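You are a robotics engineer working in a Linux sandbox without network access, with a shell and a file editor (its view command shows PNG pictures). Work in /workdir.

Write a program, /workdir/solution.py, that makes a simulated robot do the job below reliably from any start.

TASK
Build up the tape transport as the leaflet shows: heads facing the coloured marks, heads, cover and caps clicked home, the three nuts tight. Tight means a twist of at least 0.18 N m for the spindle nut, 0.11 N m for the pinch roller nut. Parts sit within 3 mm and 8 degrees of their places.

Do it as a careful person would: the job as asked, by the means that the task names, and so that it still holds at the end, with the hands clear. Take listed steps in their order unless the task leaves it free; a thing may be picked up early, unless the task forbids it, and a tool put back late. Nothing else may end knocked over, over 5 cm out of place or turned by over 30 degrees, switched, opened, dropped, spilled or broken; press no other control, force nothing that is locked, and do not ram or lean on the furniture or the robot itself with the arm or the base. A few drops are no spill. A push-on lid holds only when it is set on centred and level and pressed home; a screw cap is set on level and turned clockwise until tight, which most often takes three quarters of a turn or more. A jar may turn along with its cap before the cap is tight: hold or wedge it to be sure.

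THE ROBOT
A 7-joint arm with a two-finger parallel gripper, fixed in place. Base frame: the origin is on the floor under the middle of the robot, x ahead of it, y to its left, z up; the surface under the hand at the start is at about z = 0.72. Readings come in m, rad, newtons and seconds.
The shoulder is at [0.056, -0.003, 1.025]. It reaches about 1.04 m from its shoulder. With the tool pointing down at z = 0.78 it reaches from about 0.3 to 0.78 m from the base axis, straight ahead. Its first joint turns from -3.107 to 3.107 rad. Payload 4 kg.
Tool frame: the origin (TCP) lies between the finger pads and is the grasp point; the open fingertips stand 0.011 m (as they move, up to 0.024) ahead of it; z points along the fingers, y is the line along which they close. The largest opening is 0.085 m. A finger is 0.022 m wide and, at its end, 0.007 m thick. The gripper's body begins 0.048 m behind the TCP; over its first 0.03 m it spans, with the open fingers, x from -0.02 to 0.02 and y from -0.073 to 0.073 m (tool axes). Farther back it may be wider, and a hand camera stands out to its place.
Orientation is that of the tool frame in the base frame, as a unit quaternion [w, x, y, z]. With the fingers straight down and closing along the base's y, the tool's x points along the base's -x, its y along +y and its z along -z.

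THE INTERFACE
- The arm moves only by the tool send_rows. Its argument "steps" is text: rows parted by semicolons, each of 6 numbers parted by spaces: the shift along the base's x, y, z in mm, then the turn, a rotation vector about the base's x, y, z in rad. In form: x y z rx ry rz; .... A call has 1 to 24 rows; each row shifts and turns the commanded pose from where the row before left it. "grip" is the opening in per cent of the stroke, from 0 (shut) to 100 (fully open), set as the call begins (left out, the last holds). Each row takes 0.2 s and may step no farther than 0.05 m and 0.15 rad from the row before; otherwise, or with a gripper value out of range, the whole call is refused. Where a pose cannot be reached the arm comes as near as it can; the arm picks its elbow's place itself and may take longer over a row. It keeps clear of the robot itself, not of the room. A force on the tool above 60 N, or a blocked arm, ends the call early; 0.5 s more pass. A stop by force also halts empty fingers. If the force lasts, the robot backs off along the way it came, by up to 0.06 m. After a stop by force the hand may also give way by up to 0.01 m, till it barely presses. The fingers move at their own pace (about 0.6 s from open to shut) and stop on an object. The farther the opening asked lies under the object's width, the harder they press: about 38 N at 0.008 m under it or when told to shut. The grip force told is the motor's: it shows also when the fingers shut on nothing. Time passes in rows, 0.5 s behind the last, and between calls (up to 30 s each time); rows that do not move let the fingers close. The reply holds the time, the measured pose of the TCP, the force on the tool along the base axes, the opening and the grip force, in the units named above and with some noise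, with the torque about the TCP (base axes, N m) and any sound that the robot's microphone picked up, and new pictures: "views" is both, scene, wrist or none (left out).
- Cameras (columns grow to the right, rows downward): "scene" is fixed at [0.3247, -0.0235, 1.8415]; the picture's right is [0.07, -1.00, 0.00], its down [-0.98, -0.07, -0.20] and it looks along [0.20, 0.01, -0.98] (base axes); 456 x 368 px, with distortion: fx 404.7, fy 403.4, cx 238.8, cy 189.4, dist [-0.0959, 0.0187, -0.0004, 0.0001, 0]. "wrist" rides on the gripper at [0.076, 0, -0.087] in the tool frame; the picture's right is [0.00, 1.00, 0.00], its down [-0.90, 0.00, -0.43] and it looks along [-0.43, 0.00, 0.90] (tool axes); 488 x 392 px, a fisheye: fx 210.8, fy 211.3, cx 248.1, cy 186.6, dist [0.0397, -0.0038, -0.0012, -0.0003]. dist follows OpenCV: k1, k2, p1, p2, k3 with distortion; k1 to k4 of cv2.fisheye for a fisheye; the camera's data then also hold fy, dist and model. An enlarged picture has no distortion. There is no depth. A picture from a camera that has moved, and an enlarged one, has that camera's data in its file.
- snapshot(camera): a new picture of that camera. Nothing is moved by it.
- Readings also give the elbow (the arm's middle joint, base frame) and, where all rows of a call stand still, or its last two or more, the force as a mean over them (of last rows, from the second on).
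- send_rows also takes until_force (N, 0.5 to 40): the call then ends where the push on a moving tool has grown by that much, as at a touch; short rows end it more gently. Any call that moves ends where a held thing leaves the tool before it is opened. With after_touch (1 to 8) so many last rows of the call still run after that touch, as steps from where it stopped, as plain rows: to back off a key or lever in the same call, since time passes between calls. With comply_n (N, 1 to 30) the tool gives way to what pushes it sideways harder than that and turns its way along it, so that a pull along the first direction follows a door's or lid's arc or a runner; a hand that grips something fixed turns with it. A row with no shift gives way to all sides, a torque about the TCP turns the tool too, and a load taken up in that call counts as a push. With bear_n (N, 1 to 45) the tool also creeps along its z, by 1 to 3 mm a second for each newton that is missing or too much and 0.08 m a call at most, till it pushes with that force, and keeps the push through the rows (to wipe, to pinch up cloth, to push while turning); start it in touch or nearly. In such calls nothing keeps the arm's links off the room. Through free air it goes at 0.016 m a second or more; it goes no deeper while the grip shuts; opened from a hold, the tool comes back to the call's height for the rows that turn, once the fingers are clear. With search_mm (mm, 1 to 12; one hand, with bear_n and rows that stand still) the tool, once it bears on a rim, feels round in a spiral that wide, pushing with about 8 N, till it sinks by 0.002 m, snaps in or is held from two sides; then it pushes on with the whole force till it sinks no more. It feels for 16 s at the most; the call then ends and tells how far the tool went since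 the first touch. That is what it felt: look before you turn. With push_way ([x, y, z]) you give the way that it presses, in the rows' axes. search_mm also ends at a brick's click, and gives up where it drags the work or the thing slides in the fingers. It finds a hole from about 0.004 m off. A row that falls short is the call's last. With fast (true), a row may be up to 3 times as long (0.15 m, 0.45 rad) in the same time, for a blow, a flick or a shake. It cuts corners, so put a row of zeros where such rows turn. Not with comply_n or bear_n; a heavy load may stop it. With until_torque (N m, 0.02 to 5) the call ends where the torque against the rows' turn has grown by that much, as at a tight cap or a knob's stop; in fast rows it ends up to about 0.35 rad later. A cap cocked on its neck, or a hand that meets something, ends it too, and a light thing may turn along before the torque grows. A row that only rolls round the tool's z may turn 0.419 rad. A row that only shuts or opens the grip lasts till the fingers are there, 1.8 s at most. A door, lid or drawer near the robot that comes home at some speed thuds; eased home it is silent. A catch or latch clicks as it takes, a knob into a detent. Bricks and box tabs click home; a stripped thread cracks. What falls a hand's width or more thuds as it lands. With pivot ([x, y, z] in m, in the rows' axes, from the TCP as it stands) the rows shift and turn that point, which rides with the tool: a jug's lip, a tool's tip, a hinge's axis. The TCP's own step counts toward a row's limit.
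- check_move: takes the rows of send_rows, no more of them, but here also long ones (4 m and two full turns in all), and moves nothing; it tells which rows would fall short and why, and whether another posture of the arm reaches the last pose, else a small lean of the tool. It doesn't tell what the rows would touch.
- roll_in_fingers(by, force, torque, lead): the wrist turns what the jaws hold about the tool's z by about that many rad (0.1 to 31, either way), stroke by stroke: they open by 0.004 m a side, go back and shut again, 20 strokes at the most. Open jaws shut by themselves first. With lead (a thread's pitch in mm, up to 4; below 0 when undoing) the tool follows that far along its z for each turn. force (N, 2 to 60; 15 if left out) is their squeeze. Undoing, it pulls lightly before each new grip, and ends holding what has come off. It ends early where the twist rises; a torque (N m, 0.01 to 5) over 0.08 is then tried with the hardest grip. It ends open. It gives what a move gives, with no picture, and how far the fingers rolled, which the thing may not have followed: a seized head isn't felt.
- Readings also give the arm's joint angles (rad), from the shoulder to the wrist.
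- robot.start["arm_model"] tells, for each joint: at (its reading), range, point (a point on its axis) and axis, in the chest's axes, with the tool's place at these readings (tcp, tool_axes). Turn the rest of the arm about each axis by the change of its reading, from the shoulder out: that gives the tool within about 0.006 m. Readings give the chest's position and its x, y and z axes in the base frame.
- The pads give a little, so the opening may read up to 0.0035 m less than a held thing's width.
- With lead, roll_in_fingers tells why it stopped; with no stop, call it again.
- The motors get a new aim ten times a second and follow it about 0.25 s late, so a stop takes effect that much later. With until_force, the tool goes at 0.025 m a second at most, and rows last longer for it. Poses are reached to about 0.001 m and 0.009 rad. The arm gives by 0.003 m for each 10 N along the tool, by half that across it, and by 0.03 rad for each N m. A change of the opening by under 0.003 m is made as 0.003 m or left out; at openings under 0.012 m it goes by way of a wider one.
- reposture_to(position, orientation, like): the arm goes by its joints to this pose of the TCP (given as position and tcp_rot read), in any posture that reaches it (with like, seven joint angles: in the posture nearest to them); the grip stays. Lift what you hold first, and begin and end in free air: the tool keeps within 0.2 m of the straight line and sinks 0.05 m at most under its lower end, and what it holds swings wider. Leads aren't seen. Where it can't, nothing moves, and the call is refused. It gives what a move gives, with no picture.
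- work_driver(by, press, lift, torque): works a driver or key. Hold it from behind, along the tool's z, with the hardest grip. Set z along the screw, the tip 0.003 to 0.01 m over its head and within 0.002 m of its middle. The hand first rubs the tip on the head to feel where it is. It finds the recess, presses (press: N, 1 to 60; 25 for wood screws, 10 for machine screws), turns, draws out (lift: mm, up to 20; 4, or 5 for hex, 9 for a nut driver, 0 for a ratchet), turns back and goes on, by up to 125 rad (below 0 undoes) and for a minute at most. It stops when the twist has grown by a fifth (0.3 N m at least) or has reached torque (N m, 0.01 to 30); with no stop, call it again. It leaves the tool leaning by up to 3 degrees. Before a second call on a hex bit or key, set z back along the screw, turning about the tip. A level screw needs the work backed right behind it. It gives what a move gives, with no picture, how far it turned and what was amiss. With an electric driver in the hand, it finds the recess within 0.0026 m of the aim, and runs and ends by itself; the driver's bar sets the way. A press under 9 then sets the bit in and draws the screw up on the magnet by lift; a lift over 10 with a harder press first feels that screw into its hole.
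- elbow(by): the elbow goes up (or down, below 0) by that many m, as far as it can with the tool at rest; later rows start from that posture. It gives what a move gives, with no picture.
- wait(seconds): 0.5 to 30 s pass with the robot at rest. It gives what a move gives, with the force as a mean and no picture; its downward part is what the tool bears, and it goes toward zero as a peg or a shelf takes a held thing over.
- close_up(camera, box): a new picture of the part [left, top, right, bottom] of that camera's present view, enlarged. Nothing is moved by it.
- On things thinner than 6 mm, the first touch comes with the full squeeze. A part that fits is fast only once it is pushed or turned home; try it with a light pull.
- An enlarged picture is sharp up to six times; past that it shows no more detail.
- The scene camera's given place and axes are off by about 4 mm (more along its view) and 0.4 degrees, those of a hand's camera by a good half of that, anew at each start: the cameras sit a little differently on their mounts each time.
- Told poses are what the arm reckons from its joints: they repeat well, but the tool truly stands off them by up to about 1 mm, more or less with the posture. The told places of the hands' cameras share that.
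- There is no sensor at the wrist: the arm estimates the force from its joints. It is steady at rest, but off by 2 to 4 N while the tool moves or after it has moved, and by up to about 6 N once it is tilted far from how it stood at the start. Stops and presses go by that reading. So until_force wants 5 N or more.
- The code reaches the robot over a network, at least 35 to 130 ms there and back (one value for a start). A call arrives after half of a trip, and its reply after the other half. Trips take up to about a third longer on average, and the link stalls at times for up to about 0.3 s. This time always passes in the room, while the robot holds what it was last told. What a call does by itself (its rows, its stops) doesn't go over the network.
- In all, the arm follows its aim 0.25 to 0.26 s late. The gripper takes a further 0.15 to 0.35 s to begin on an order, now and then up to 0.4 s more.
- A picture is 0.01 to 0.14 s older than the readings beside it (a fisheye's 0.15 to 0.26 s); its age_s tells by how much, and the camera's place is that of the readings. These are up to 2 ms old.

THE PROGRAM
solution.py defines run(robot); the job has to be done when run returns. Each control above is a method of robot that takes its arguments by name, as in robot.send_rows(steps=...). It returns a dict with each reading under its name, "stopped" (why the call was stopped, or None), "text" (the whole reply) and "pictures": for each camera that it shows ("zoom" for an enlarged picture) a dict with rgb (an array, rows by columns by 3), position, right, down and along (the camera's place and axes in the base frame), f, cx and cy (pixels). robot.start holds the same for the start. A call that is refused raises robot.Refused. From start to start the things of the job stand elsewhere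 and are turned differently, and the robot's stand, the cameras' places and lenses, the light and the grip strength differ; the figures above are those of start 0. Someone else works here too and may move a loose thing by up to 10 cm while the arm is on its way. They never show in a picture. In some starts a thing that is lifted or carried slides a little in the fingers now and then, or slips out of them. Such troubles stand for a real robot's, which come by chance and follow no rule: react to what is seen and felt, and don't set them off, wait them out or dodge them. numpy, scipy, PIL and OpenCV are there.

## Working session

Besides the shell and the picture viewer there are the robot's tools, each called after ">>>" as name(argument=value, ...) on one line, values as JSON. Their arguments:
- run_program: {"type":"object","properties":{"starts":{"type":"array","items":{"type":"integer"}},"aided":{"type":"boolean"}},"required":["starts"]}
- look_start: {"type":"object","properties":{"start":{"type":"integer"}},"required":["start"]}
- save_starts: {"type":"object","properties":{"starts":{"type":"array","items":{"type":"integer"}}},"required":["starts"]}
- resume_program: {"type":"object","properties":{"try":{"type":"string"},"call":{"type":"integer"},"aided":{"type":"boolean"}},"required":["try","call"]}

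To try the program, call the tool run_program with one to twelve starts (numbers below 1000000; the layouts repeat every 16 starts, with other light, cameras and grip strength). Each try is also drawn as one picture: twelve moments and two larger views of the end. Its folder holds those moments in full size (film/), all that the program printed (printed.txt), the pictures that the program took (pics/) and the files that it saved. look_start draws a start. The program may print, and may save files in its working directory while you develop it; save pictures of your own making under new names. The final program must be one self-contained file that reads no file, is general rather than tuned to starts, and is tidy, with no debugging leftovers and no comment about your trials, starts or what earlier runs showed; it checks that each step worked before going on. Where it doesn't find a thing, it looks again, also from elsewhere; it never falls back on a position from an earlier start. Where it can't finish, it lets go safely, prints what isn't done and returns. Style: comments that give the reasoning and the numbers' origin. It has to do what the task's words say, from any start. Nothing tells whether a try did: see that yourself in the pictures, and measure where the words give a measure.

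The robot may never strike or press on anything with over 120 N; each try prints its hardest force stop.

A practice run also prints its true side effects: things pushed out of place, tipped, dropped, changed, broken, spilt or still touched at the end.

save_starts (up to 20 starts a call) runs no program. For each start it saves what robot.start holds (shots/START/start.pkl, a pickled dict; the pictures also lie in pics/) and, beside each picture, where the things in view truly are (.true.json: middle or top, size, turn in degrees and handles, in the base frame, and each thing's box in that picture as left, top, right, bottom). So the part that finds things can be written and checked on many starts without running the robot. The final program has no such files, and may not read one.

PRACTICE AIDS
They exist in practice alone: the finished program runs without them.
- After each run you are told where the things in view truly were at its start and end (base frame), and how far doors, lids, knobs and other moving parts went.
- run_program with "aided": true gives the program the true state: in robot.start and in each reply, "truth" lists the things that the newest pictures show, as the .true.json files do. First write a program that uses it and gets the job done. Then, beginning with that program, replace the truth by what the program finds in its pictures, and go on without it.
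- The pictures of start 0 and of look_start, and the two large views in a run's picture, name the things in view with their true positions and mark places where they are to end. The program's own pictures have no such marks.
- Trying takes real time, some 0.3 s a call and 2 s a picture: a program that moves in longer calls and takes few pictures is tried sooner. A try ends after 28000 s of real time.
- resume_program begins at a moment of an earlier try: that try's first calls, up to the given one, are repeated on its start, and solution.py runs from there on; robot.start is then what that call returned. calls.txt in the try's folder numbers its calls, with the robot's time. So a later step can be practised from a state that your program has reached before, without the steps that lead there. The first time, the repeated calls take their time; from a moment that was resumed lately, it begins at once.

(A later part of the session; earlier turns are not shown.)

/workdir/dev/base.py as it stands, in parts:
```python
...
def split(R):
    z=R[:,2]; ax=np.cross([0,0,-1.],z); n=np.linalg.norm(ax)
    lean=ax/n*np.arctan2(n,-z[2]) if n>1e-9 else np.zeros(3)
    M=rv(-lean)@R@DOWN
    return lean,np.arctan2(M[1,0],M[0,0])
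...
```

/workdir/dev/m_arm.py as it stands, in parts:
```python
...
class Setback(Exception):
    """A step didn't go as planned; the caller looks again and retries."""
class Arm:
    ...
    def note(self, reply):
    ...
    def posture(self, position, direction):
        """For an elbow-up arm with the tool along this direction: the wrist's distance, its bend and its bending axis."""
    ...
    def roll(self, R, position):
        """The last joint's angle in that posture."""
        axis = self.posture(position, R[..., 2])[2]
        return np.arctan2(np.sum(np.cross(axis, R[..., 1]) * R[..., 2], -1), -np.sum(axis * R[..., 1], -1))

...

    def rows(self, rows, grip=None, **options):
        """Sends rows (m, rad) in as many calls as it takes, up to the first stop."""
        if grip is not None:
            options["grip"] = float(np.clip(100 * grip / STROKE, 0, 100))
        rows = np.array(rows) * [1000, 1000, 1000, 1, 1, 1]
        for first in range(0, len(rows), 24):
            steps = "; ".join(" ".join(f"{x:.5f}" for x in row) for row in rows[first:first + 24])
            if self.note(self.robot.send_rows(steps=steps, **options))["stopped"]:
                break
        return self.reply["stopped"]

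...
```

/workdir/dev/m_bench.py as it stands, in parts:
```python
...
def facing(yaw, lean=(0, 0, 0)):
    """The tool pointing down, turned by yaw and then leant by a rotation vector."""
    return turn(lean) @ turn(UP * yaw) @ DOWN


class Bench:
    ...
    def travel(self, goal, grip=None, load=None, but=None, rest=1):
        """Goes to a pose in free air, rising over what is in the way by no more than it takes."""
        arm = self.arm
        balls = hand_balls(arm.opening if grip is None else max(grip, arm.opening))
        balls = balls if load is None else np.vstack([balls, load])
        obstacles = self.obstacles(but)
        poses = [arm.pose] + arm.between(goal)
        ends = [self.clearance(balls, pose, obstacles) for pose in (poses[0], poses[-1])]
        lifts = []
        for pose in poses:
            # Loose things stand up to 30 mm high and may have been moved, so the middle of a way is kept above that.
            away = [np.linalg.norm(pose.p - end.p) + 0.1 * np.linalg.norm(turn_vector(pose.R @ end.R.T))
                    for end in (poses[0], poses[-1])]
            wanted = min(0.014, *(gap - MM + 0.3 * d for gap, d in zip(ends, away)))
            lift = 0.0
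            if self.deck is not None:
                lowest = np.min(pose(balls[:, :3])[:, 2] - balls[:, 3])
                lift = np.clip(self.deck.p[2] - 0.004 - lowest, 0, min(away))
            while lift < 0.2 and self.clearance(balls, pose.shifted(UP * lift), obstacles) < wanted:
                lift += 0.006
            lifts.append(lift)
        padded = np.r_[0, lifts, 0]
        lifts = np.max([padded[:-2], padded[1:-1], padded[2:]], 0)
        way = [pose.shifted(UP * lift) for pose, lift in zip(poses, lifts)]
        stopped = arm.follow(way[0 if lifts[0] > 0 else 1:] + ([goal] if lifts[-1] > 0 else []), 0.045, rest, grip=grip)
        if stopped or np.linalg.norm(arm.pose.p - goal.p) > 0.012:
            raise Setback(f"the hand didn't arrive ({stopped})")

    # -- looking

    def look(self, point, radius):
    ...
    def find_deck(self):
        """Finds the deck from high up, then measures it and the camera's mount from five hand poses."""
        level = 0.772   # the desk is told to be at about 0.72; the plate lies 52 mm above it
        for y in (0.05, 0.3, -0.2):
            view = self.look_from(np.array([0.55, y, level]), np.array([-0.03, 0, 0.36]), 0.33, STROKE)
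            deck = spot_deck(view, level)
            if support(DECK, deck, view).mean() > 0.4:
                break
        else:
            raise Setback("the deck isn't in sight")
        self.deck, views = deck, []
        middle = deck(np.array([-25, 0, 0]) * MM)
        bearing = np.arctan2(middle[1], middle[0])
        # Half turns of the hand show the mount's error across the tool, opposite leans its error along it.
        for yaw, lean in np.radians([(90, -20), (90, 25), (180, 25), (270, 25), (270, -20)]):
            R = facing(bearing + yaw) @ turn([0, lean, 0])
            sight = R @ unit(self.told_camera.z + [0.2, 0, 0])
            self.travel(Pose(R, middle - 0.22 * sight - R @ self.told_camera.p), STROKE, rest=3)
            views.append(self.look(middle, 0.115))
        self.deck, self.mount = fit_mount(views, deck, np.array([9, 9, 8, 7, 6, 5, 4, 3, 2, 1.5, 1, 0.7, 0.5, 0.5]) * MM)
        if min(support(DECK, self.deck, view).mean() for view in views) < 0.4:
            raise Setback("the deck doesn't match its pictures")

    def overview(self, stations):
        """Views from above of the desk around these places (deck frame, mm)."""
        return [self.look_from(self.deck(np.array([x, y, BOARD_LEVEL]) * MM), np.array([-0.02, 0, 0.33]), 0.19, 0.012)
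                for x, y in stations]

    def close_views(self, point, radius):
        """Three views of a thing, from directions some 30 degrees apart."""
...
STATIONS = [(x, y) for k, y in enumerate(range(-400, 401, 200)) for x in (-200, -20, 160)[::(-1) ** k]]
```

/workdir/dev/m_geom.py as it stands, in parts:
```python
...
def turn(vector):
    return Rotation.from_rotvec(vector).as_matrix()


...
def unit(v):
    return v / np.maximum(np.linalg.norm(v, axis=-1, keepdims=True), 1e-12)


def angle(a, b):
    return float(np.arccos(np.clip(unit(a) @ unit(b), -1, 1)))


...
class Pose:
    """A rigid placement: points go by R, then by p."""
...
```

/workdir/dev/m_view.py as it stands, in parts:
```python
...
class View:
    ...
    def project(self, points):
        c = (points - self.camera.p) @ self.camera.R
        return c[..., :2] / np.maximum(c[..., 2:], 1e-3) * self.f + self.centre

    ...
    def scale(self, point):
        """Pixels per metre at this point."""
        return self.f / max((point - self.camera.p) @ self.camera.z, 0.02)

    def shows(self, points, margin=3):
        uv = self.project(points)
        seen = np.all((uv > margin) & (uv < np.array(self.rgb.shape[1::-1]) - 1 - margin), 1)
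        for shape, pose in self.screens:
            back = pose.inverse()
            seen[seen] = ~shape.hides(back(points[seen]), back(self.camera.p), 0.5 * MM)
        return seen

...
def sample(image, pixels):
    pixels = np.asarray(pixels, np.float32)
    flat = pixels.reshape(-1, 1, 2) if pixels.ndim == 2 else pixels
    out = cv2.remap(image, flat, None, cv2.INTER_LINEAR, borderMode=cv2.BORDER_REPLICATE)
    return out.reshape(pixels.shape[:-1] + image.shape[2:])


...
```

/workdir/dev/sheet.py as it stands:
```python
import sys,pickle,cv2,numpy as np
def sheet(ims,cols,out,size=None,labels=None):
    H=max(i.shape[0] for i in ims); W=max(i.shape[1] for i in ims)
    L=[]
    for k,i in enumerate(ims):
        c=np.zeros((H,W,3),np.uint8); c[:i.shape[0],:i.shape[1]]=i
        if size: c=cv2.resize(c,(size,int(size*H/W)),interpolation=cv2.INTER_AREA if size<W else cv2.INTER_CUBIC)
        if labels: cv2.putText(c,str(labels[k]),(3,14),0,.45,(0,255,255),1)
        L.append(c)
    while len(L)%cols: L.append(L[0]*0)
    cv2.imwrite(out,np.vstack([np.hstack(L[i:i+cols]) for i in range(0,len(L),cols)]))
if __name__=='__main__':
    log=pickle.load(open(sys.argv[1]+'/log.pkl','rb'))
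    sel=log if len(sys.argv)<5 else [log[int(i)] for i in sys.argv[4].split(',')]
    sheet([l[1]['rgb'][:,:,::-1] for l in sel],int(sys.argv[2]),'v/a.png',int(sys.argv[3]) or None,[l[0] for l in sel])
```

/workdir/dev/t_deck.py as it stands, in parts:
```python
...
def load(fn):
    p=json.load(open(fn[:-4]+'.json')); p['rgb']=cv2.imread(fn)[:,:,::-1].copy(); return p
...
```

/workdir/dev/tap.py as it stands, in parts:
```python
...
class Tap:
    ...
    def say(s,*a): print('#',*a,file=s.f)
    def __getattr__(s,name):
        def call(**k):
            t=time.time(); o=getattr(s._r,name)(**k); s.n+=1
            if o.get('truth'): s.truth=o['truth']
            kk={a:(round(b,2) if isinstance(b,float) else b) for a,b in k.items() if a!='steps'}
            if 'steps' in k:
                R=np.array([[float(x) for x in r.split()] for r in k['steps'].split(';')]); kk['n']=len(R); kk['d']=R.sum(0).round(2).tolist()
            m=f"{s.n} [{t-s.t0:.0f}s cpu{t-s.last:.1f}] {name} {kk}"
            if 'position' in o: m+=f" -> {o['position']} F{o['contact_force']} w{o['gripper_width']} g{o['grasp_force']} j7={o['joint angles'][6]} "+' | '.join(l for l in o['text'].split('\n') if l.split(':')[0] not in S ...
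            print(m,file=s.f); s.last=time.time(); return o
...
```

View /workdir/runs/010_start21/film.png

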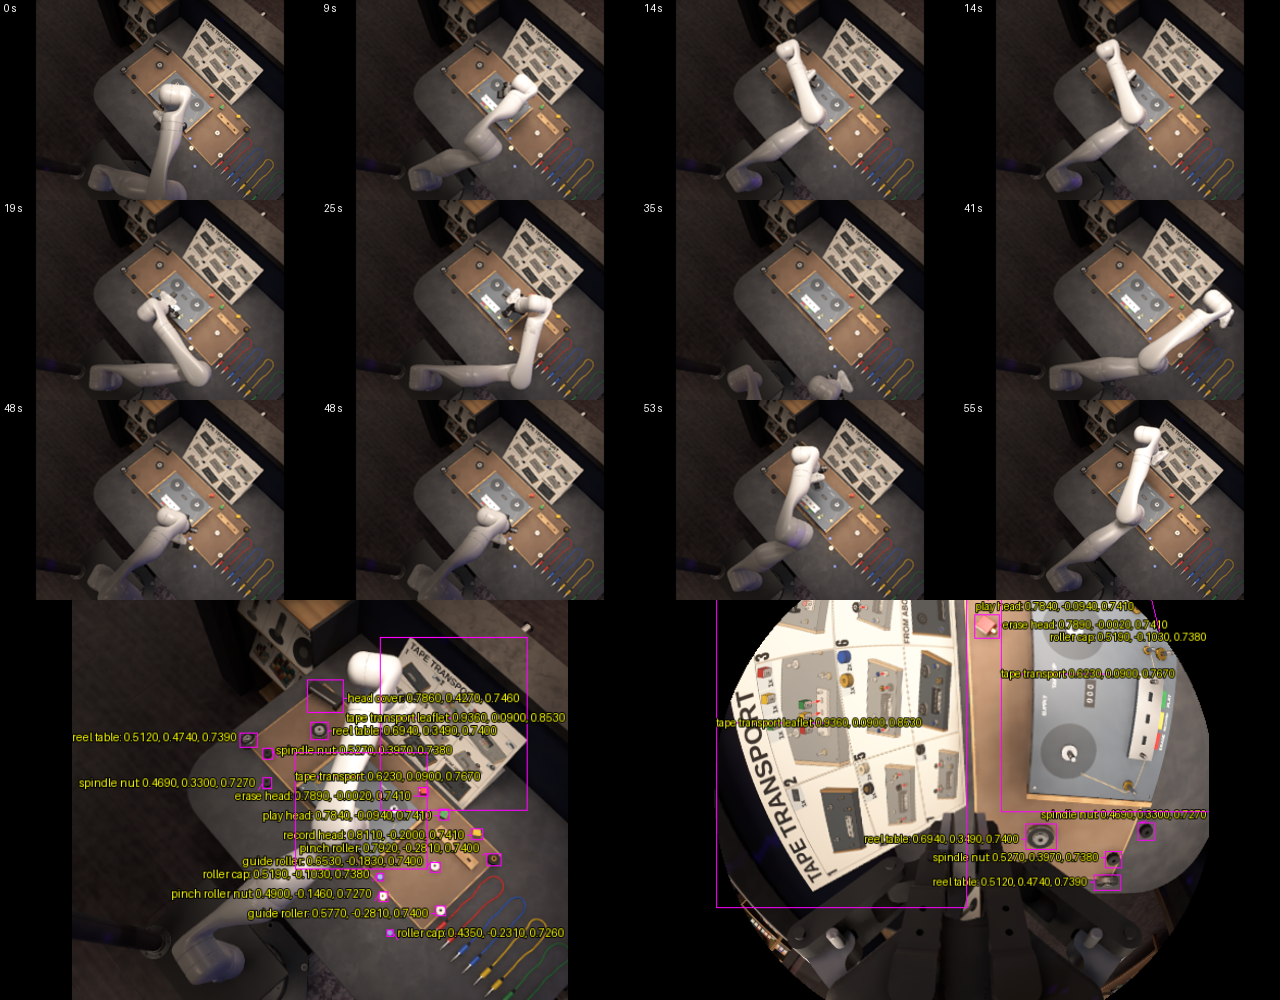

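```bash
cd /workdir; grep -E "^6 " runs/010_start21/log.txt | cut -c1-420; grep -l "out of reach" runs/0*/log.txt; grep -c "out of reach" runs/010*/log.txt runs/009*/log.txt | grep -v ":0"
sed -i "s/j7={o\['joint angles'\]\[6\]} /j={np.round(o['joint angles'],1).tolist()} /" dev/tap.py
cat > solution.py <<'E'
import sys; sys.path.insert(0,'/workdir/dev')
from m_bench import *
from tap import Tap
def run(robot):
    robot=Tap(robot); b=Bench(robot); arm=b.arm
    def sw():
        w=arm.pose.p-arm.hand*arm.pose.z-arm.shoulder; o=unit(w); e=np.array(arm.reply['elbow'])-arm.shoulder
        top=unit(UP-o*o[2]); return np.degrees(np.arctan2(np.cross(top,e)@o,top@e)).round()
    t0=b.travel; k=[0]
    def tr(*a,**kw):
        try: t0(*a,**kw)
        except Setback as e: robot.say(e)
        robot.say('swivel',sw(),'roll',arm.roll(arm.pose.R,arm.pose.p).round(2)); k[0]+=1
        if abs(sw())>20 and k[0]>2:
            p=arm.pose; arm.note(robot.elbow(by=0.3)); robot.say('after',sw(),(arm.pose.p-p.p).round(4))
    b.travel=tr
    b.find_deck()
    b.overview(STATIONS)
E
```

```text
6 [7s cpu0.0] send_rows {'grip': 100.0, 'n': 16, 'd': [-14.5, 92.76, -22.67, -0.78, -0.13, 0.01]} -> [0.5897, 0.1536, 0.8757] F[-0.5, -1.8, -1.2] w0.0853 g0.1 j7=-2.578 out of reach, approached as far as the arm can: row 13 (row 13: joint 1 at its end (1 is at the shoulder); short by 0.005 m and 0.035 rad)
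runs/010_start21/log.txt
runs/010_start21/log.txt:2
```

>>> run_program(starts=[21])

```text
start 21: the program ran to its end; ended at 85 s after 56 calls; force stops 0; side effects: none; picture: runs/011_start21/film.png
truly, at the start (base frame, m): reel table middle [0.512, 0.474, 0.739], turned 103.0 degrees; guide roller middle [0.577, -0.281, 0.74], turned -145.0 degrees; reel table middle [0.694, 0.349, 0.74], turned -92.0 degrees; guide roller middle [0.653, -0.183, 0.74], turned -90.0 degrees; pinch roller middle [0.792, -0.281, 0.74], turned -19.0 degrees; erase head middle [0.789, -0.002, 0.741], turned 72.0 degrees; record head middle [0.811, -0.2, 0.741], turned -117.0 degrees; play head middle [0.784, -0.094, 0.741], turned -61.0 degrees; head cover middle [0.786, 0.427, 0.746], turned -79.0 degrees; spindle nut middle [0.469, 0.33, 0.727], turned -67.0 degrees; roller cap middle [0.435, -0.231, 0.726], turned -84.0 degrees; spindle nut middle [0.527, 0.397, 0.738], turned 17.0 degrees; roller cap middle [0.519, -0.103, 0.738], turned 147.0 degrees; pinch roller nut middle [0.49, -0.146, 0.727], turned 77.0 degrees; tape transport middle [0.623, 0.09, 0.767], turned -90.0 degrees; brown work board middle [0.663, 0.09, 0.731], turned -90.0 degrees
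truly, at the end (base frame, m): reel table middle [0.512, 0.474, 0.739], turned 103.0 degrees; guide roller middle [0.577, -0.281, 0.74], turned -145.0 degrees; reel table middle [0.694, 0.349, 0.74], turned -92.0 degrees; guide roller middle [0.653, -0.183, 0.74], turned -90.0 degrees; pinch roller middle [0.792, -0.281, 0.74], turned -19.0 degrees; erase head middle [0.789, -0.002, 0.741], turned 72.0 degrees; record head middle [0.811, -0.2, 0.741], turned -117.0 degrees; play head middle [0.784, -0.094, 0.741], turned -61.0 degrees; head cover middle [0.786, 0.427, 0.746], turned -79.0 degrees; spindle nut middle [0.469, 0.33, 0.727], turned -67.0 degrees; roller cap middle [0.435, -0.231, 0.726], turned -84.0 degrees; spindle nut middle [0.527, 0.397, 0.738], turned 17.0 degrees; roller cap middle [0.519, -0.103, 0.738], turned 147.0 degrees; pinch roller nut middle [0.49, -0.146, 0.727], turned 77.0 degrees; tape transport middle [0.623, 0.09, 0.767], turned -90.0 degrees
```

```bash
cd /workdir; grep -v close_up runs/011_start21/log.txt | sed -E "s/\{'grip[^d]*//; s/F\[.*g[0-9.]* j=/j=/" | cut -c1-260
```

```text
1 [0s cpu0.0] send_rows d': [113.87, 13.21, -11.65, 0.0, 0.0, -0.78]} -> [0.5739, -0.0036, 1.0442] j=[2.5, -0.8, 1.8, 1.2, 0.8, 1.7, 1.8] 
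# swivel 54.0 roll 2.37
3 [2s cpu1.0] send_rows d': [23.77, 56.61, -123.29, 0.22, 0.48, -3.08]} -> [0.5985, 0.0538, 0.9214] j=[2.7, -0.8, 2.5, 1.3, 0.2, 1.2, -0.9] 
4 [3s cpu0.0] send_rows d': [4.95, 11.79, -25.68, 0.03, 0.22, -0.63]} -> [0.6032, 0.0662, 0.8966] j=[2.7, -0.8, 2.5, 1.3, 0.1, 1.1, -1.5] 
# swivel 26.0 roll -1.2
6 [4s cpu0.0] send_rows d': [-14.28, 93.06, -22.37, -0.77, -0.13, 0.01]} -> [0.5901, 0.1552, 0.8757] j=[3.1, -1.3, 1.6, 1.3, 1.5, 1.9, -2.6] out of reach, approached as far as the arm can: row 13 (row 13: joint 1 at its end (1 is at the shoulder); short by 0.0
# swivel 78.0 roll -2.08
7 [5s cpu0.0] elbow {'by': 0.3} -> [0.5895, 0.1543, 0.8755] j=[3.1, -1.3, 1.7, 1.3, 1.5, 1.9, -2.6] out of reach, approached as far as the arm can: row 1
# after 76.0 [-0.0006 -0.0009 -0.0002]
9 [6s cpu0.0] send_rows d': [-62.66, -77.65, -1.27, 0.13, -0.03, 1.57]} -> [0.5272, 0.0772, 0.8737] j=[2.4, -1.3, 1.4, 2.2, 1.6, 1.4, -1.3] 
# swivel 83.0 roll -0.08
10 [7s cpu0.0] elbow {'by': 0.3} -> [0.5277, 0.0768, 0.8738] j=[2.8, -0.5, 2.5, 2.2, 1.1, 0.3, -1.0] out of reach, approached as far as the arm can: row 1
# after 15.0 [ 0.0005 -0.0004  0.0001]
12 [8s cpu0.0] send_rows d': [81.74, -62.23, 0.43, 0.19, 0.01, 1.57]} -> [0.609, 0.0135, 0.8737] j=[2.4, -1.3, 1.7, 1.3, 0.8, 1.4, 1.2] 
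# swivel 76.0 roll 2.1
13 [10s cpu0.0] elbow {'by': 0.3} -> [0.6097, 0.0137, 0.8736] j=[2.8, -0.8, 2.9, 1.3, -0.3, 1.2, 2.0] out of reach, approached as far as the arm can: row 1
# after 9.0 [ 0.0007  0.0002 -0.0001]
15 [11s cpu0.0] send_rows d': [-13.96, 95.32, 21.63, -0.78, -0.11, 0.01]} -> [0.5953, 0.1082, 0.8951] j=[3.1, -0.9, 2.3, 1.3, 1.0, 1.4, 0.8] 
# swivel 37.0 roll 1.17
16 [12s cpu0.0] elbow {'by': 0.3} -> [0.5953, 0.1082, 0.8954] j=[3.1, -0.9, 2.3, 1.3, 1.0, 1.4, 0.8] out of reach, approached as far as the arm can: row 1
# after 37.0 [0.     0.     0.0003]
18 [13s cpu0.6] send_rows d': [-250.15, -433.11, 67.11, 0.44, -0.53, -1.62]} -> [0.3442, -0.3247, 0.9628] j=[1.5, -0.3, 2.3, 2.0, 0.3, 0.7, 0.6] 
# swivel 15.0 roll 0.96
20 [15s cpu0.0] send_rows d': [183.39, 2.7, -2.3, 0.03, -0.02, 0.01]} -> [0.5281, -0.3215, 0.96] j=[2.0, -0.6, 2.4, 1.5, 0.5, 0.9, 0.3] 
# swivel 23.0 roll 0.65
21 [16s cpu0.0] elbow {'by': 0.3} -> [0.5283, -0.3215, 0.9604] j=[2.3, -0.5, 2.9, 1.5, 0.1, 0.9, 0.6] out of reach, approached as far as the arm can: row 1
# after 7.0 [0.0002 0.     0.0004]
23 [16s cpu0.0] send_rows d': [180.48, 1.33, -0.99, 0.03, -0.01, -0.0]} -> [0.7087, -0.3204, 0.9592] j=[2.5, -0.9, 2.6, 0.8, 0.5, 1.3, 0.3] 
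# swivel 25.0 roll 0.48
24 [17s cpu0.0] elbow {'by': 0.3} -> [0.7086, -0.3205, 0.9595] j=[2.5, -0.9, 2.8, 0.8, 0.3, 1.2, 0.4] out of reach, approached as far as the arm can: row 1
# after 15.0 [-0.0001 -0.0001  0.0003]
26 [18s cpu0.0] send_rows d': [4.85, 186.49, 0.21, -0.01, 0.0, 0.26]} -> [0.7139, -0.1336, 0.9597] j=[2.6, -0.8, 2.5, 1.1, 0.5, 1.1, 0.2] 
# swivel 25.0 roll 0.47
27 [18s cpu0.0] elbow {'by': 0.3} -> [0.714, -0.1337, 0.9599] j=[2.8, -0.7, 3.0, 1.1, 0.1, 1.1, 0.5] out of reach, approached as far as the arm can: row 1
# after 3.0 [ 0.0001 -0.0001  0.0002]
29 [19s cpu0.0] send_rows d': [-180.77, -0.92, 0.38, -0.01, 0.0, 0.0]} -> [0.5329, -0.1351, 0.9602] j=[2.4, -0.4, 2.6, 1.8, 0.3, 0.8, 0.3] 
# swivel 12.0 roll 0.58
31 [20s cpu0.0] send_rows d': [-182.56, 18.65, -0.95, 0.05, -0.01, -0.25]} -> [0.35, -0.1158, 0.9596] j=[2.0, 0.1, 2.5, 2.3, -0.2, 0.7, 0.7] 
# swivel -7.0 roll 0.49
33 [21s cpu0.0] send_rows d': [23.14, 157.58, 2.17, -0.08, 0.0, 0.77]} -> [0.3736, 0.0425, 0.9624] j=[2.3, 0.1, 2.4, 2.3, -0.2, 0.7, 1.0] 
# swivel -9.0 roll 0.71
35 [22s cpu0.0] send_rows d': [195.06, -14.98, 3.46, -0.08, -0.01, 0.25]} -> [0.5689, 0.0274, 0.9651] j=[2.6, -0.5, 2.4, 1.7, 0.4, 0.8, 0.7] 
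# swivel 19.0 roll 1.03
37 [22s cpu0.0] send_rows d': [164.51, 10.94, -2.59, 0.06, 0.01, -0.25]} -> [0.7336, 0.038, 0.9625] j=[2.9, -0.8, 2.5, 1.1, 0.5, 1.1, 0.5] 
# swivel 28.0 roll 0.75
38 [23s cpu0.0] elbow {'by': 0.3} -> [0.7336, 0.0378, 0.9629] j=[3.0, -0.8, 2.8, 1.1, 0.2, 1.1, 0.6] out of reach, approached as far as the arm can: row 1
# after 12.0 [ 0.     -0.0002  0.0004]
40 [24s cpu0.0] send_rows d': [14.62, 194.32, -0.04, -0.01, 0.0, 0.26]} -> [0.747, 0.2145, 0.9626] j=[3.1, -1.2, 1.7, 0.8, 1.3, 1.5, 0.3] out of reach, approached as far as the arm can: row 7 (row 7: joint 1 at its end (1 is at the shoulder); short by 0.018 m 
# the hand didn't arrive (None)
# swivel 77.0 roll 0.73
41 [24s cpu0.0] elbow {'by': 0.3} -> [0.747, 0.2146, 0.963] j=[3.1, -1.2, 1.7, 0.8, 1.3, 1.5, 0.3] out of reach, approached as far as the arm can: row 1
# after 78.0 [0.     0.0001 0.0004]
43 [25s cpu0.0] send_rows d': [-195.12, 32.48, -3.34, 0.09, 0.03, -0.23]} -> [0.5515, 0.2466, 0.9592] j=[2.8, -1.0, 1.6, 1.6, 1.2, 1.4, -0.5] 
# swivel 66.0 roll 0.31
44 [26s cpu0.0] elbow {'by': 0.3} -> [0.551, 0.2466, 0.959] j=[3.0, -0.6, 2.3, 1.6, 0.6, 0.9, -0.1] out of reach, approached as far as the arm can: row 1
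# after 25.0 [-0.0005  0.     -0.0002]
46 [27s cpu0.0] send_rows d': [-181.15, 4.47, 0.12, 0.04, 0.02, 0.01]} -> [0.3703, 0.2508, 0.9595] j=[2.8, -0.3, 2.0, 2.1, 0.5, 0.7, -0.3] 
# swivel 16.0 roll 0.05
48 [28s cpu0.0] send_rows d': [-4.37, 205.02, -0.4, 0.05, 0.05, 0.01]} -> [0.3693, 0.3471, 0.96] j=[3.1, -0.7, 1.6, 1.9, 1.0, 1.1, -0.9] out of reach, approached as far as the arm can: row 4 (row 4: joint 1 at its end (1 is at the shoulder); short by 0.022 m a
# the hand didn't arrive (None)
# swivel 50.0 roll -0.08
49 [29s cpu0.0] elbow {'by': 0.3} -> [0.3694, 0.3469, 0.9601] j=[3.1, -0.7, 1.6, 1.9, 1.0, 1.1, -0.9] out of reach, approached as far as the arm can: row 1
# after 50.0 [ 0.0001 -0.0002  0.0001]
51 [30s cpu0.0] send_rows d': [157.03, 158.65, 3.29, 0.15, 0.13, -0.8]} -> [0.3694, 0.3468, 0.9602] j=[3.1, -0.8, 1.6, 1.9, 1.0, 1.2, -0.9] out of reach, approached as far as the arm can: row 1 (row 1: joint 1 at its end (1 is at the shoulder); short by 0.027 
# the hand didn't arrive (None)
# swivel 52.0 roll -0.09
52 [30s cpu0.0] elbow {'by': 0.3} -> [0.3697, 0.3473, 0.96] j=[3.1, -0.7, 1.6, 1.9, 1.0, 1.1, -0.9] out of reach, approached as far as the arm can: row 1
# after 50.0 [ 0.0003  0.0005 -0.0002]
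54 [31s cpu0.0] send_rows d': [346.08, 178.4, 1.34, 0.44, -0.0, -1.0]} -> [0.3797, 0.3502, 0.9602] j=[3.1, -0.7, 1.7, 1.9, 1.0, 1.1, -0.9] out of reach, approached as far as the arm can: row 1 (row 1: joint 1 at its end (1 is at the shoulder); short by 0.02 m 
# the hand didn't arrive (None)
# swivel 50.0 roll -0.09
55 [31s cpu0.0] elbow {'by': 0.3} -> [0.3796, 0.35, 0.9603] j=[3.1, -0.7, 1.7, 1.9, 1.0, 1.1, -0.9] out of reach, approached as far as the arm can: row 1
# after 50.0 [-0.0001 -0.0002  0.0001]
```

```bash
cd /workdir; python - <<'E'
import pickle,glob
for s in sorted(int(x.split('/')[1]) for x in glob.glob('shots/*/start.pkl')):
    d=pickle.load(open(f'shots/{s}/start.pkl','rb')); print(s,d['position'],d['tcp_rot'],[round(x,1) for x in d['joint angles']],d['chest position'])
E
for r in runs/010*; do echo $r $(grep -o "j7=[-0-9.]*" $r/log.txt | cut -c4- | sort -g | sed -n '1p;$p'); done
```

```text
0 [0.326, -0.3244, 1.0835] [0.0, 0.0, 1.0, 0.0] [-0.9, 0.3, 0.0, 1.4, 0.0, 1.4, -2.3] [0.0, -0.0001, 1.0249]
1 [0.3638, -0.2812, 1.0783] [-0.001, 0.002, 1.0, 0.001] [-0.7, 0.2, 0.1, 1.5, -0.0, 1.4, -2.4] [-0.0, 0.0, 1.0247]
2 [0.4592, 0.2906, 1.0451] [0.0, 0.0, 1.0, 0.0] [0.5, 0.5, -0.2, 1.3, 0.1, 1.4, 2.4] [-0.0001, -0.0001, 1.0247]
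3 [0.4948, 0.1672, 1.0009] [0.001, 0.001, 1.0, 0.0] [-0.1, 0.5, -0.8, 1.5, 0.4, 1.3, 2.5] [0.0, -0.0001, 1.025]
4 [0.3733, 0.2678, 1.0242] [0.0, 0.0, 1.0, 0.0] [0.5, 0.3, -0.2, 1.6, 0.1, 1.3, 2.4] [-0.0001, 0.0, 1.0249]
5 [0.3047, 0.3444, 1.0729] [-0.001, 0.0, 1.0, 0.0] [0.9, 0.3, -0.0, 1.5, 0.0, 1.4, 2.2] [-0.0, 0.0001, 1.0248]
6 [0.4589, -0.0372, 1.0907] [0.001, 0.001, 1.0, 0.0] [2.1, -0.7, 1.4, 1.5, 0.7, 1.8, 2.5] [0.0001, 0.0001, 1.025]
7 [0.4868, -0.2427, 1.0136] [0.001, 0.0, 1.0, -0.001] [-0.1, 0.5, 0.6, 1.4, -0.3, 1.4, -2.4] [0.0002, -0.0, 1.025]
8 [0.5333, 0.034, 1.0343] [0.0, 0.001, 1.0, 0.0] [-0.6, 0.7, -1.2, 1.4, 0.6, 1.5, 2.6] [0.0001, -0.0001, 1.0248]
9 [0.2929, 0.3549, 1.0897] [0.0, 0.0, 1.0, 0.0] [1.0, 0.3, -0.0, 1.4, 0.0, 1.5, 2.1] [-0.0002, 0.0001, 1.0247]
10 [0.5309, -0.1001, 0.9873] [0.0, 0.0, 1.0, 0.0] [0.3, 0.5, 0.8, 1.5, -0.4, 1.3, -2.6] [0.0, 0.0, 1.0249]
11 [0.4541, 0.2989, 1.0305] [0.001, 0.001, 1.0, 0.001] [0.5, 0.5, -0.2, 1.3, 0.1, 1.4, 2.4] [0.0, -0.0001, 1.0248]
12 [0.4531, 0.0795, 1.0297] [0.0, 0.001, 1.0, 0.0] [-0.6, 0.4, -1.1, 1.6, 0.4, 1.3, 2.5] [-0.0001, -0.0001, 1.0248]
13 [0.4475, 0.1653, 1.0642] [-0.001, -0.001, 1.0, -0.001] [-0.2, 0.4, -0.8, 1.5, 0.3, 1.4, 2.5] [-0.0, 0.0002, 1.0249]
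14 [0.3279, 0.3224, 1.0485] [0.0, 0.0, 1.0, 0.001] [0.8, 0.3, -0.0, 1.5, 0.0, 1.3, 2.3] [-0.0001, 0.0, 1.0248]
15 [0.4557, -0.0596, 1.0949] [-0.001, 0.0, 1.0, 0.001] [0.2, 0.2, 0.4, 1.5, -0.1, 1.5, -2.9] [0.0, -0.0001, 1.0249]
runs/010_start18 -2.88 2.194
runs/010_start19 -2.752 1.204
runs/010_start20 -2.414 2.051
runs/010_start21 -3.014 1.833
runs/010_start22 -1.854 2.283
runs/010_start25 -2.662 1.18
runs/010_start28 -2.491 1.44
runs/010_start29 -2.431 1.281
runs/010_start31 -2.002 2.03
```

```bash
cd /workdir; python - <<'E'
s=open('dev/m_arm.py').read()
s=s.replace('''    def rows(self''','''    def joints(self, pose):
        """The seven joint angles of the elbow-up posture."""
        distance, bend, axis = self.posture(pose.p, pose.z)
        out = unit(pose.p - self.hand * pose.z - self.shoulder)
        hinge = unit(np.cross(UP, out))
        rise = np.arccos(np.clip((self.upper ** 2 + distance ** 2 - self.fore ** 2) / (2 * self.upper * distance), -1, 1))
        forearm = turn(-axis * bend) @ pose.z
        shoulder = angle(UP, out) - rise
        return [np.arctan2(out[1], out[0]), shoulder, 0.0, angle(turn(hinge * shoulder) @ UP, forearm),
                np.arctan2(np.cross(axis, hinge) @ forearm, hinge @ axis), bend, self.roll(pose.R, pose.p)]

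    def swivel(self):
        """How far the elbow has swung aside from its highest place."""
        out = unit(self.pose.p - self.hand * self.pose.z - self.shoulder)
        elbow = np.array(self.reply["elbow"]) - self.shoulder
        return angle(UP - out * out[2], elbow - out * (out @ elbow))

    def reposture(self, pose):
        """Goes by the joints to a pose high in free air, in the elbow-up posture that all plans assume."""
        x, y, z, w = Rotation.from_matrix(pose.R).as_quat()
        self.note(self.robot.reposture_to(position=pose.p.tolist(), orientation=[w, x, y, z],
                                          like=[float(a) for a in self.joints(pose)]))

    def rows(self''')
open('dev/m_arm.py','w').write(s)
E
cat > solution.py <<'E'
import sys; sys.path.insert(0,'/workdir/dev')
from m_bench import *
from tap import Tap
def run(robot):
    robot=Tap(robot); b=Bench(robot); arm=b.arm
    t0=b.travel
    def tr(*a,**kw):
        try: t0(*a,**kw)
        except Setback as e: robot.say(e)
        robot.say('swivel',np.degrees(arm.swivel()).round(),np.round(arm.joints(arm.pose),1))
        if arm.swivel()>.4:
            p=arm.pose; arm.note(robot.elbow(by=0.3)); robot.say('after',np.degrees(arm.swivel()).round(),(arm.pose.p-p.p).round(4))
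    b.travel=tr
    arm.reposture(Pose(facing(np.pi/2),[.5,0,1.03]))
    b.find_deck()
    b.overview(STATIONS)
    for p in ([.315,-.159,.73],[.84,.43,.74]): b.close_views(np.array(p),.02)
E
```

```text
(no output)
```

>>> run_program(starts=[21])

```text
start 21: the program ran to its end; ended at 107 s after 60 calls; force stops 0; side effects: none; picture: runs/012_start21/film.png
truly, at the start (base frame, m): reel table middle [0.512, 0.474, 0.739], turned 103.0 degrees; guide roller middle [0.577, -0.281, 0.74], turned -145.0 degrees; reel table middle [0.694, 0.349, 0.74], turned -92.0 degrees; guide roller middle [0.653, -0.183, 0.74], turned -90.0 degrees; pinch roller middle [0.792, -0.281, 0.74], turned -19.0 degrees; erase head middle [0.789, -0.002, 0.741], turned 72.0 degrees; record head middle [0.811, -0.2, 0.741], turned -117.0 degrees; play head middle [0.784, -0.094, 0.741], turned -61.0 degrees; head cover middle [0.786, 0.427, 0.746], turned -79.0 degrees; spindle nut middle [0.469, 0.33, 0.727], turned -67.0 degrees; roller cap middle [0.435, -0.231, 0.726], turned -84.0 degrees; spindle nut middle [0.527, 0.397, 0.738], turned 17.0 degrees; roller cap middle [0.519, -0.103, 0.738], turned 147.0 degrees; pinch roller nut middle [0.49, -0.146, 0.727], turned 77.0 degrees; tape transport middle [0.623, 0.09, 0.767], turned -90.0 degrees; brown work board middle [0.663, 0.09, 0.731], turned -90.0 degrees
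truly, at the end (base frame, m): reel table middle [0.512, 0.474, 0.739], turned 103.0 degrees; guide roller middle [0.577, -0.281, 0.74], turned -145.0 degrees; reel table middle [0.694, 0.349, 0.74], turned -92.0 degrees; guide roller middle [0.653, -0.183, 0.74], turned -90.0 degrees; pinch roller middle [0.792, -0.281, 0.74], turned -19.0 degrees; erase head middle [0.789, -0.002, 0.741], turned 72.0 degrees; record head middle [0.811, -0.2, 0.741], turned -117.0 degrees; play head middle [0.784, -0.094, 0.741], turned -61.0 degrees; head cover middle [0.786, 0.427, 0.746], turned -79.0 degrees; spindle nut middle [0.469, 0.33, 0.727], turned -67.0 degrees; roller cap middle [0.435, -0.231, 0.726], turned -84.0 degrees; roller cap middle [0.519, -0.103, 0.738], turned 147.0 degrees; pinch roller nut middle [0.49, -0.146, 0.727], turned 77.0 degrees; microphone leaflet middle [0.939, 0.771, 0.743], turned -90.0 degrees; brown work board middle [0.663, 0.09, 0.731], turned -90.0 degrees; tape transport leaflet middle [0.936, 0.09, 0.853], turned -90.0 degrees
```

```bash
cd /workdir; head -1 runs/012_start21/log.txt; grep -v close_up runs/012_start21/log.txt | sed -E "s/\{'grip.*g-?[0-9.]* j=/j=/" | cut -c1-130 | paste - - | head -50
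```

```text
1 [0s cpu0.0] reposture_to {'position': [0.5, 0.0, 1.03], 'orientation': [np.float64(0.0), np.float64(-0.7071067811865475), np.float64(0.7071067811865477), np.float64(0.0)], 'like': [0.0, 0.32067187869946845, 0.0, 1.5227862094335638, 0.0, 1.298134565456761, -1.5707963267948968]} -> [0.4997, 0.0, 1.0304] F[0.0, -0.7, 0.0] w0.0853 g0.1 j=[0.0, 0.3, 0.0, 1.5, -0.0, 1.3, -1.6] 
1 [0s cpu0.0] reposture_to {'position': [0.5, 0.0, 1.03], 'orientation': [np.float64(0.0), np.float64(-0.7071067811865475), np.flo	2 [4s cpu0.0] send_rows j=[0.2, 0.4, -0.1, 1.4, 0.0, 1.4, -1.6] 
# swivel 3.0 [ 0.3  0.4  0.   1.4 -0.   1.4 -1.6]	4 [6s cpu1.0] send_rows j=[-0.1, 0.7, -0.1, 1.3, -0.3, 1.1, -1.3] 
# swivel 7.0 [-0.1  0.7  0.   1.4 -0.4  1.2 -1.2]	6 [8s cpu0.0] send_rows j=[0.6, 0.8, 0.2, 1.2, 0.2, 1.2, -2.0] 
# swivel 9.0 [ 0.5  0.8  0.   1.3  0.4  1.3 -2.1]	8 [10s cpu0.0] send_rows j=[-0.0, 0.4, -0.2, 2.1, 0.6, 0.2, -0.6] 
# swivel 7.0 [ 0.2  0.4  0.   2.1  0.1  0.2 -0.1]	10 [12s cpu0.0] send_rows j=[-0.7, 1.1, -1.2, 1.2, 0.6, 1.3, 1.4] 
# swivel 60.0 [-0.2  0.8  0.   1.3 -0.4  1.2  2.1]	11 [14s cpu0.0] elbow {'by': 0.3} -> [0.61, 0.0201, 0.8753] F[-0.3, -2.6, -0.9] w0.0853 g0.1 j=[-0.2, 0.8, -0.1, 1.3, -0.4, 1.2, 2
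# after 4.0 [ 0.0008 -0.0001  0.0009]	13 [15s cpu0.0] send_rows j=[0.6, 0.8, 0.3, 1.3, 0.1, 1.2, 1.3] 
# swivel 11.0 [0.4 0.7 0.  1.3 0.4 1.2 1.2]	15 [18s cpu0.5] send_rows j=[-0.4, 0.3, 0.7, 1.9, -0.4, 0.8, 1.5] 
# swivel 11.0 [-0.9  0.2  0.   1.9 -0.1  0.8  1.3]	17 [20s cpu0.0] send_rows j=[-0.4, 0.6, 0.5, 1.3, -0.4, 1.0, 1.7] 
# swivel 16.0 [-0.7  0.6  0.   1.3 -0.1  1.   1.5]	19 [22s cpu0.0] send_rows j=[-0.4, 1.0, 0.5, 0.5, -0.5, 1.4, 1.2] 
# swivel 23.0 [-0.5  1.   0.   0.5 -0.   1.3  1. ]	21 [23s cpu0.0] send_rows j=[-0.1, 0.8, 0.5, 0.9, -0.4, 1.2, 1.3] 
# swivel 20.0 [-0.3  0.8  0.   1.  -0.   1.1  1.1]	23 [24s cpu0.0] send_rows j=[0.0, 0.4, 0.5, 1.7, -0.4, 0.9, 1.4] 
# swivel 12.0 [-0.4  0.4  0.   1.7 -0.1  0.8  1.2]	25 [26s cpu0.0] send_rows j=[-0.0, 0.0, 0.6, 2.1, -0.2, 0.7, 1.5] 
# swivel 0.0 [-0.6  0.   0.   2.1 -0.1  0.7  1.4]	27 [27s cpu0.0] send_rows j=[0.3, 0.0, 0.3, 2.2, -0.1, 0.7, 1.4] 
# swivel 1.0 [ 0.   0.   0.   2.2 -0.1  0.7  1.3]	29 [29s cpu0.0] send_rows j=[0.2, 0.4, 0.3, 1.6, -0.2, 0.9, 1.5] 
# swivel 7.0 [ 0.   0.4  0.   1.6 -0.1  0.8  1.3]	31 [30s cpu0.0] send_rows j=[0.1, 0.9, 0.2, 0.7, -0.2, 1.3, 1.6] 
# swivel 9.0 [ 0.   0.9  0.   0.7 -0.   1.3  1.6]	33 [31s cpu0.0] send_rows j=[0.3, 1.1, 0.3, 0.4, -0.3, 1.4, 1.3] 
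# swivel 11.0 [ 0.3  1.   0.   0.4 -0.   1.4  1.3]	35 [33s cpu0.0] send_rows j=[0.5, 0.6, 0.2, 1.3, -0.2, 1.0, 1.6] 
# swivel 6.0 [ 0.4  0.6  0.   1.3 -0.   1.   1.5]	37 [34s cpu0.0] send_rows j=[0.6, 0.3, 0.1, 1.8, -0.1, 0.8, 1.7] 
# swivel 1.0 [ 0.5  0.3  0.   1.8 -0.   0.8  1.6]	39 [35s cpu0.0] send_rows j=[0.8, 0.6, 0.0, 1.3, -0.0, 1.0, 1.6] 
# swivel 0.0 [ 0.8  0.6  0.   1.3 -0.   1.   1.5]	41 [36s cpu0.0] send_rows j=[0.7, 0.9, 0.1, 0.7, -0.1, 1.3, 1.5] 
# swivel 3.0 [ 0.6  0.9  0.   0.7 -0.   1.3  1.5]	43 [37s cpu0.0] send_rows j=[0.6, 1.1, 0.2, 0.4, -0.2, 1.1, 1.1] 
# swivel 5.0 [ 0.5  1.1  0.   0.5 -0.   1.1  1.1]	45 [38s cpu0.0] send_rows j=[-0.1, 0.3, 0.3, 2.4, -0.3, 0.5, 1.6] 
46 [40s cpu0.0] send_rows j=[-0.3, 0.3, 0.4, 2.4, -0.3, 0.5, 1.7] 	# swivel 6.0 [-0.6  0.3  0.   2.4  0.   0.4  1.4]
48 [42s cpu0.0] send_rows j=[-0.7, 0.3, 0.2, 2.4, -0.1, 0.4, 2.6] 	# swivel 2.0 [-0.9  0.3  0.   2.4 -0.   0.4  2.4]
50 [43s cpu0.0] send_rows j=[0.2, 0.4, 1.0, 2.4, -0.7, 0.6, 0.0] 	51 [45s cpu0.0] send_rows j=[0.4, 0.5, 1.2, 2.4, -0.8, 0.7, -0.4] 
# swivel 30.0 [-0.5  0.3  0.   2.4  0.   0.4 -1.3]	52 [46s cpu0.0] elbow {'by': 0.3} -> [0.2922, -0.1281, 0.8325] F[0.3, -2.3, -1.2] w0.0603 g0.1 j=[-0.0, 0.3, 0.6, 2.4, -0.4, 0.5, 
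# after 10.0 [0.0002 0.     0.    ]	54 [47s cpu0.0] send_rows j=[0.4, 1.1, -0.1, 0.8, 0.1, 0.7, 0.3] 
55 [49s cpu0.0] send_rows j=[0.4, 1.2, -0.1, 0.6, 0.1, 0.8, 0.3] 	# swivel 9.0 [0.4 1.2 0.  0.7 0.  0.8 0.4]
57 [50s cpu0.0] send_rows j=[0.4, 1.0, -0.1, 1.1, 0.1, 0.5, 0.2] 	# swivel 6.0 [0.5 1.  0.  1.1 0.  0.5 0.3]
59 [51s cpu0.0] send_rows j=[0.6, 1.2, 0.1, 0.6, -0.0, 0.8, -0.3] 	# swivel 1.0 [ 0.6  1.2  0.   0.6  0.1  0.8 -0.4]
```

```bash
cd /workdir/dev; python - <<'E'
s=open('m_bench.py').read()
s=s.replace('''            raise Setback(f"the hand didn't arrive ({stopped})")
''','''            raise Setback(f"the hand didn't arrive ({stopped})")
        if arm.swivel() > 0.4:
            arm.note(self.robot.elbow(by=0.3))
''')
s=s.replace("(180, 25), (270, 25)","(180, 5), (270, 25)")
s=s.replace('''        level = 0.772 ''','''        self.arm.reposture(Pose(facing(np.pi / 2), (0.5, 0, 1.03)))
        level = 0.772 ''')
open('m_bench.py','w').write(s)
E
cat > data.py <<'E'
import pickle,glob
from m_bench import *
FILES={int(f.split('start')[1].split('/')[0]):f for f in sorted(glob.glob('/workdir/runs/0*/data.pkl'))}
def load(s): return pickle.load(open(FILES[s],'rb'))
E
cat > t_crops.py <<'E'
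from data import *
from sheet import sheet
ims=[]
order=['erase head','record head','play head','head cover','pinch roller','guide roller','pinch roller nut','roller cap','reel table','spindle nut']
cnt=[1,1,1,1,1,2,1,2,2,2]
for s in FILES:
    d=load(s); pl=d['deck'](np.array([[x,y,0] for x in (-10,0,10,60,80) for y in (-20,0,20)])*MM)
    c=np.vstack([sample(v.rgb,v.project(pl))[v.shows(pl)] for v in d['ov'] if v.shows(pl).any()])
    print(s,np.median(c,0),c.std(0).round(),len(d['close']))
    for n,k in zip(order,cnt):
        T=[t for t,_ in d['close'] if t['name']==n]
        for t in (T+T)[:k]:
            p=np.array(t['centre']); v=min([v for v in d['ov'] if v.shows(p[None],30)[0]],key=lambda v:np.linalg.norm((v.camera.p-p)[:2]))
            r=(.07 if 'cover' in n else .035)*v.scale(p); im=cv2.getRectSubPix(v.rgb,(int(2*r),int(2*r)),tuple(v.project(p)))
            ims.append(cv2.resize(im,(96,96),interpolation=cv2.INTER_CUBIC)[:,:,::-1])
sheet(ims,14,'/workdir/v/a.png')
E
python t_crops.py
```

```text
Traceback (most recent call last):
  File "/workdir/dev/t_crops.py", line 8, in <module>
    c=np.vstack([sample(v.rgb,v.project(pl))[v.shows(pl)] for v in d['ov'] if v.shows(pl).any()])
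ValueError: need at least one array to concatenate
```

View /workdir/v/a.png

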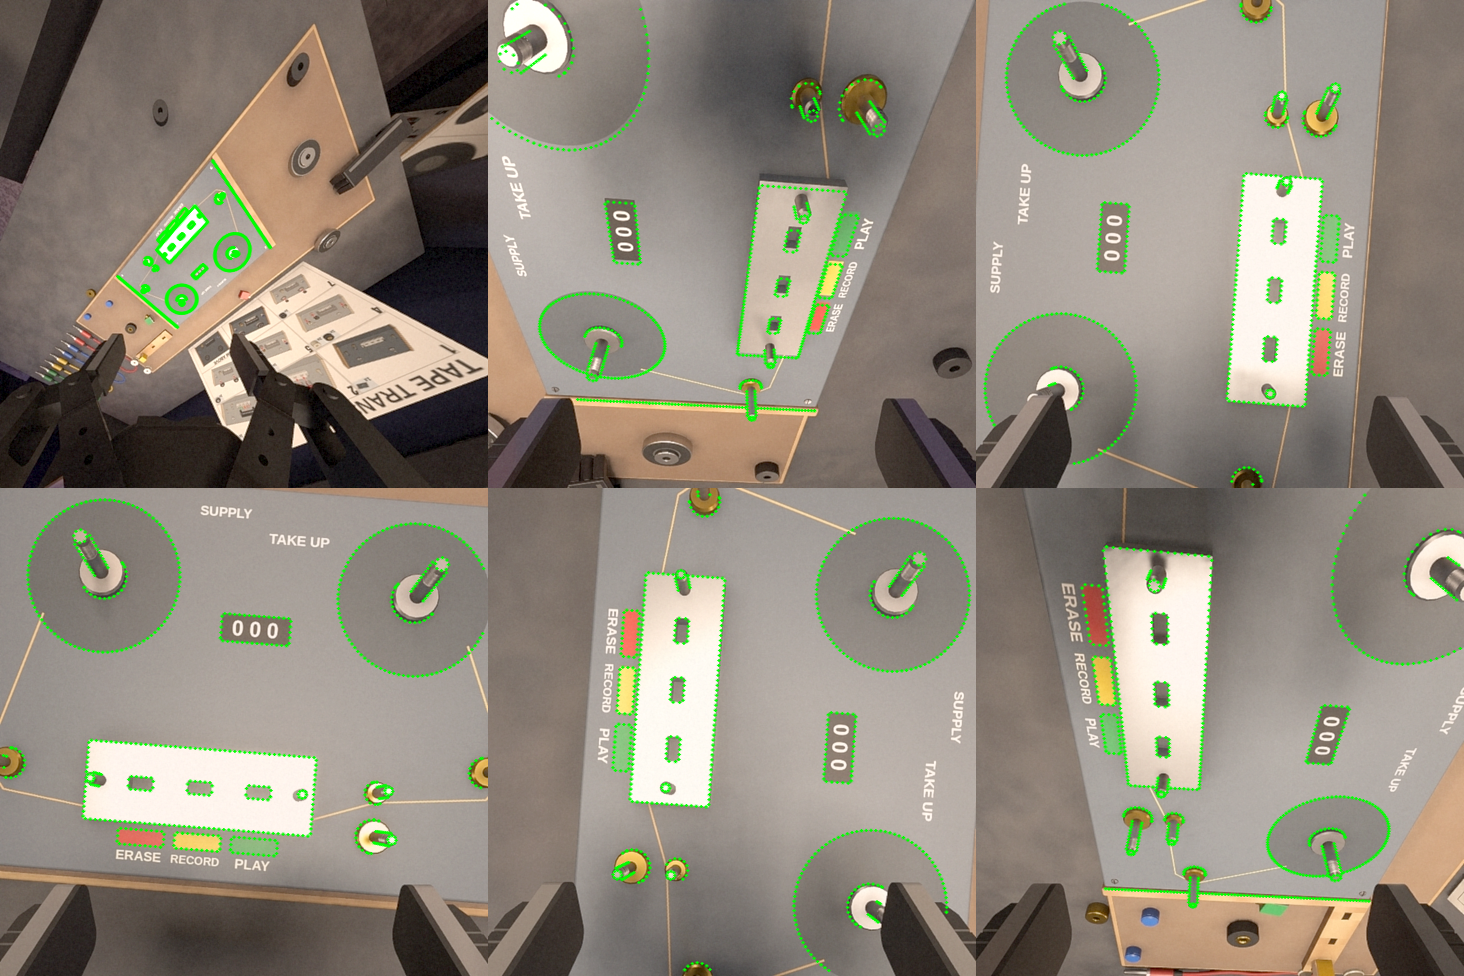

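```bash
cd /workdir/dev; sed -i 's/\[\[x,y,0\]/[[x,y,1]/' t_crops.py; python t_crops.py
```

```text
1 [133. 132. 132.] [22. 21. 20.] 14
0 [156.5 163.  169. ] [17. 16. 15.] 14
10 [168. 184. 197.] [22. 23. 24.] 14
11 [172. 168. 163.] [18. 17. 17.] 14
14 [122. 123. 124.] [24. 23. 22.] 14
7 [164.5 177.  178. ] [34. 34. 33.] 14
8 [179.5 176.5 182.5] [27. 26. 26.] 14
18 [175. 183. 200.] [22. 22. 21.] 14
19 [132. 118. 115.] [23. 21. 18.] 14
20 [158. 160. 158.] [30. 29. 29.] 14
22 [153. 155. 158.] [27. 26. 26.] 14
25 [117.5 125.5 144.5] [18. 17. 16.] 14
28 [156.5 164.  165.5] [21. 21. 20.] 14
29 [173.5 171.  172.5] [26. 26. 25.] 14
31 [151. 146. 145.] [28. 26. 25.] 14
```

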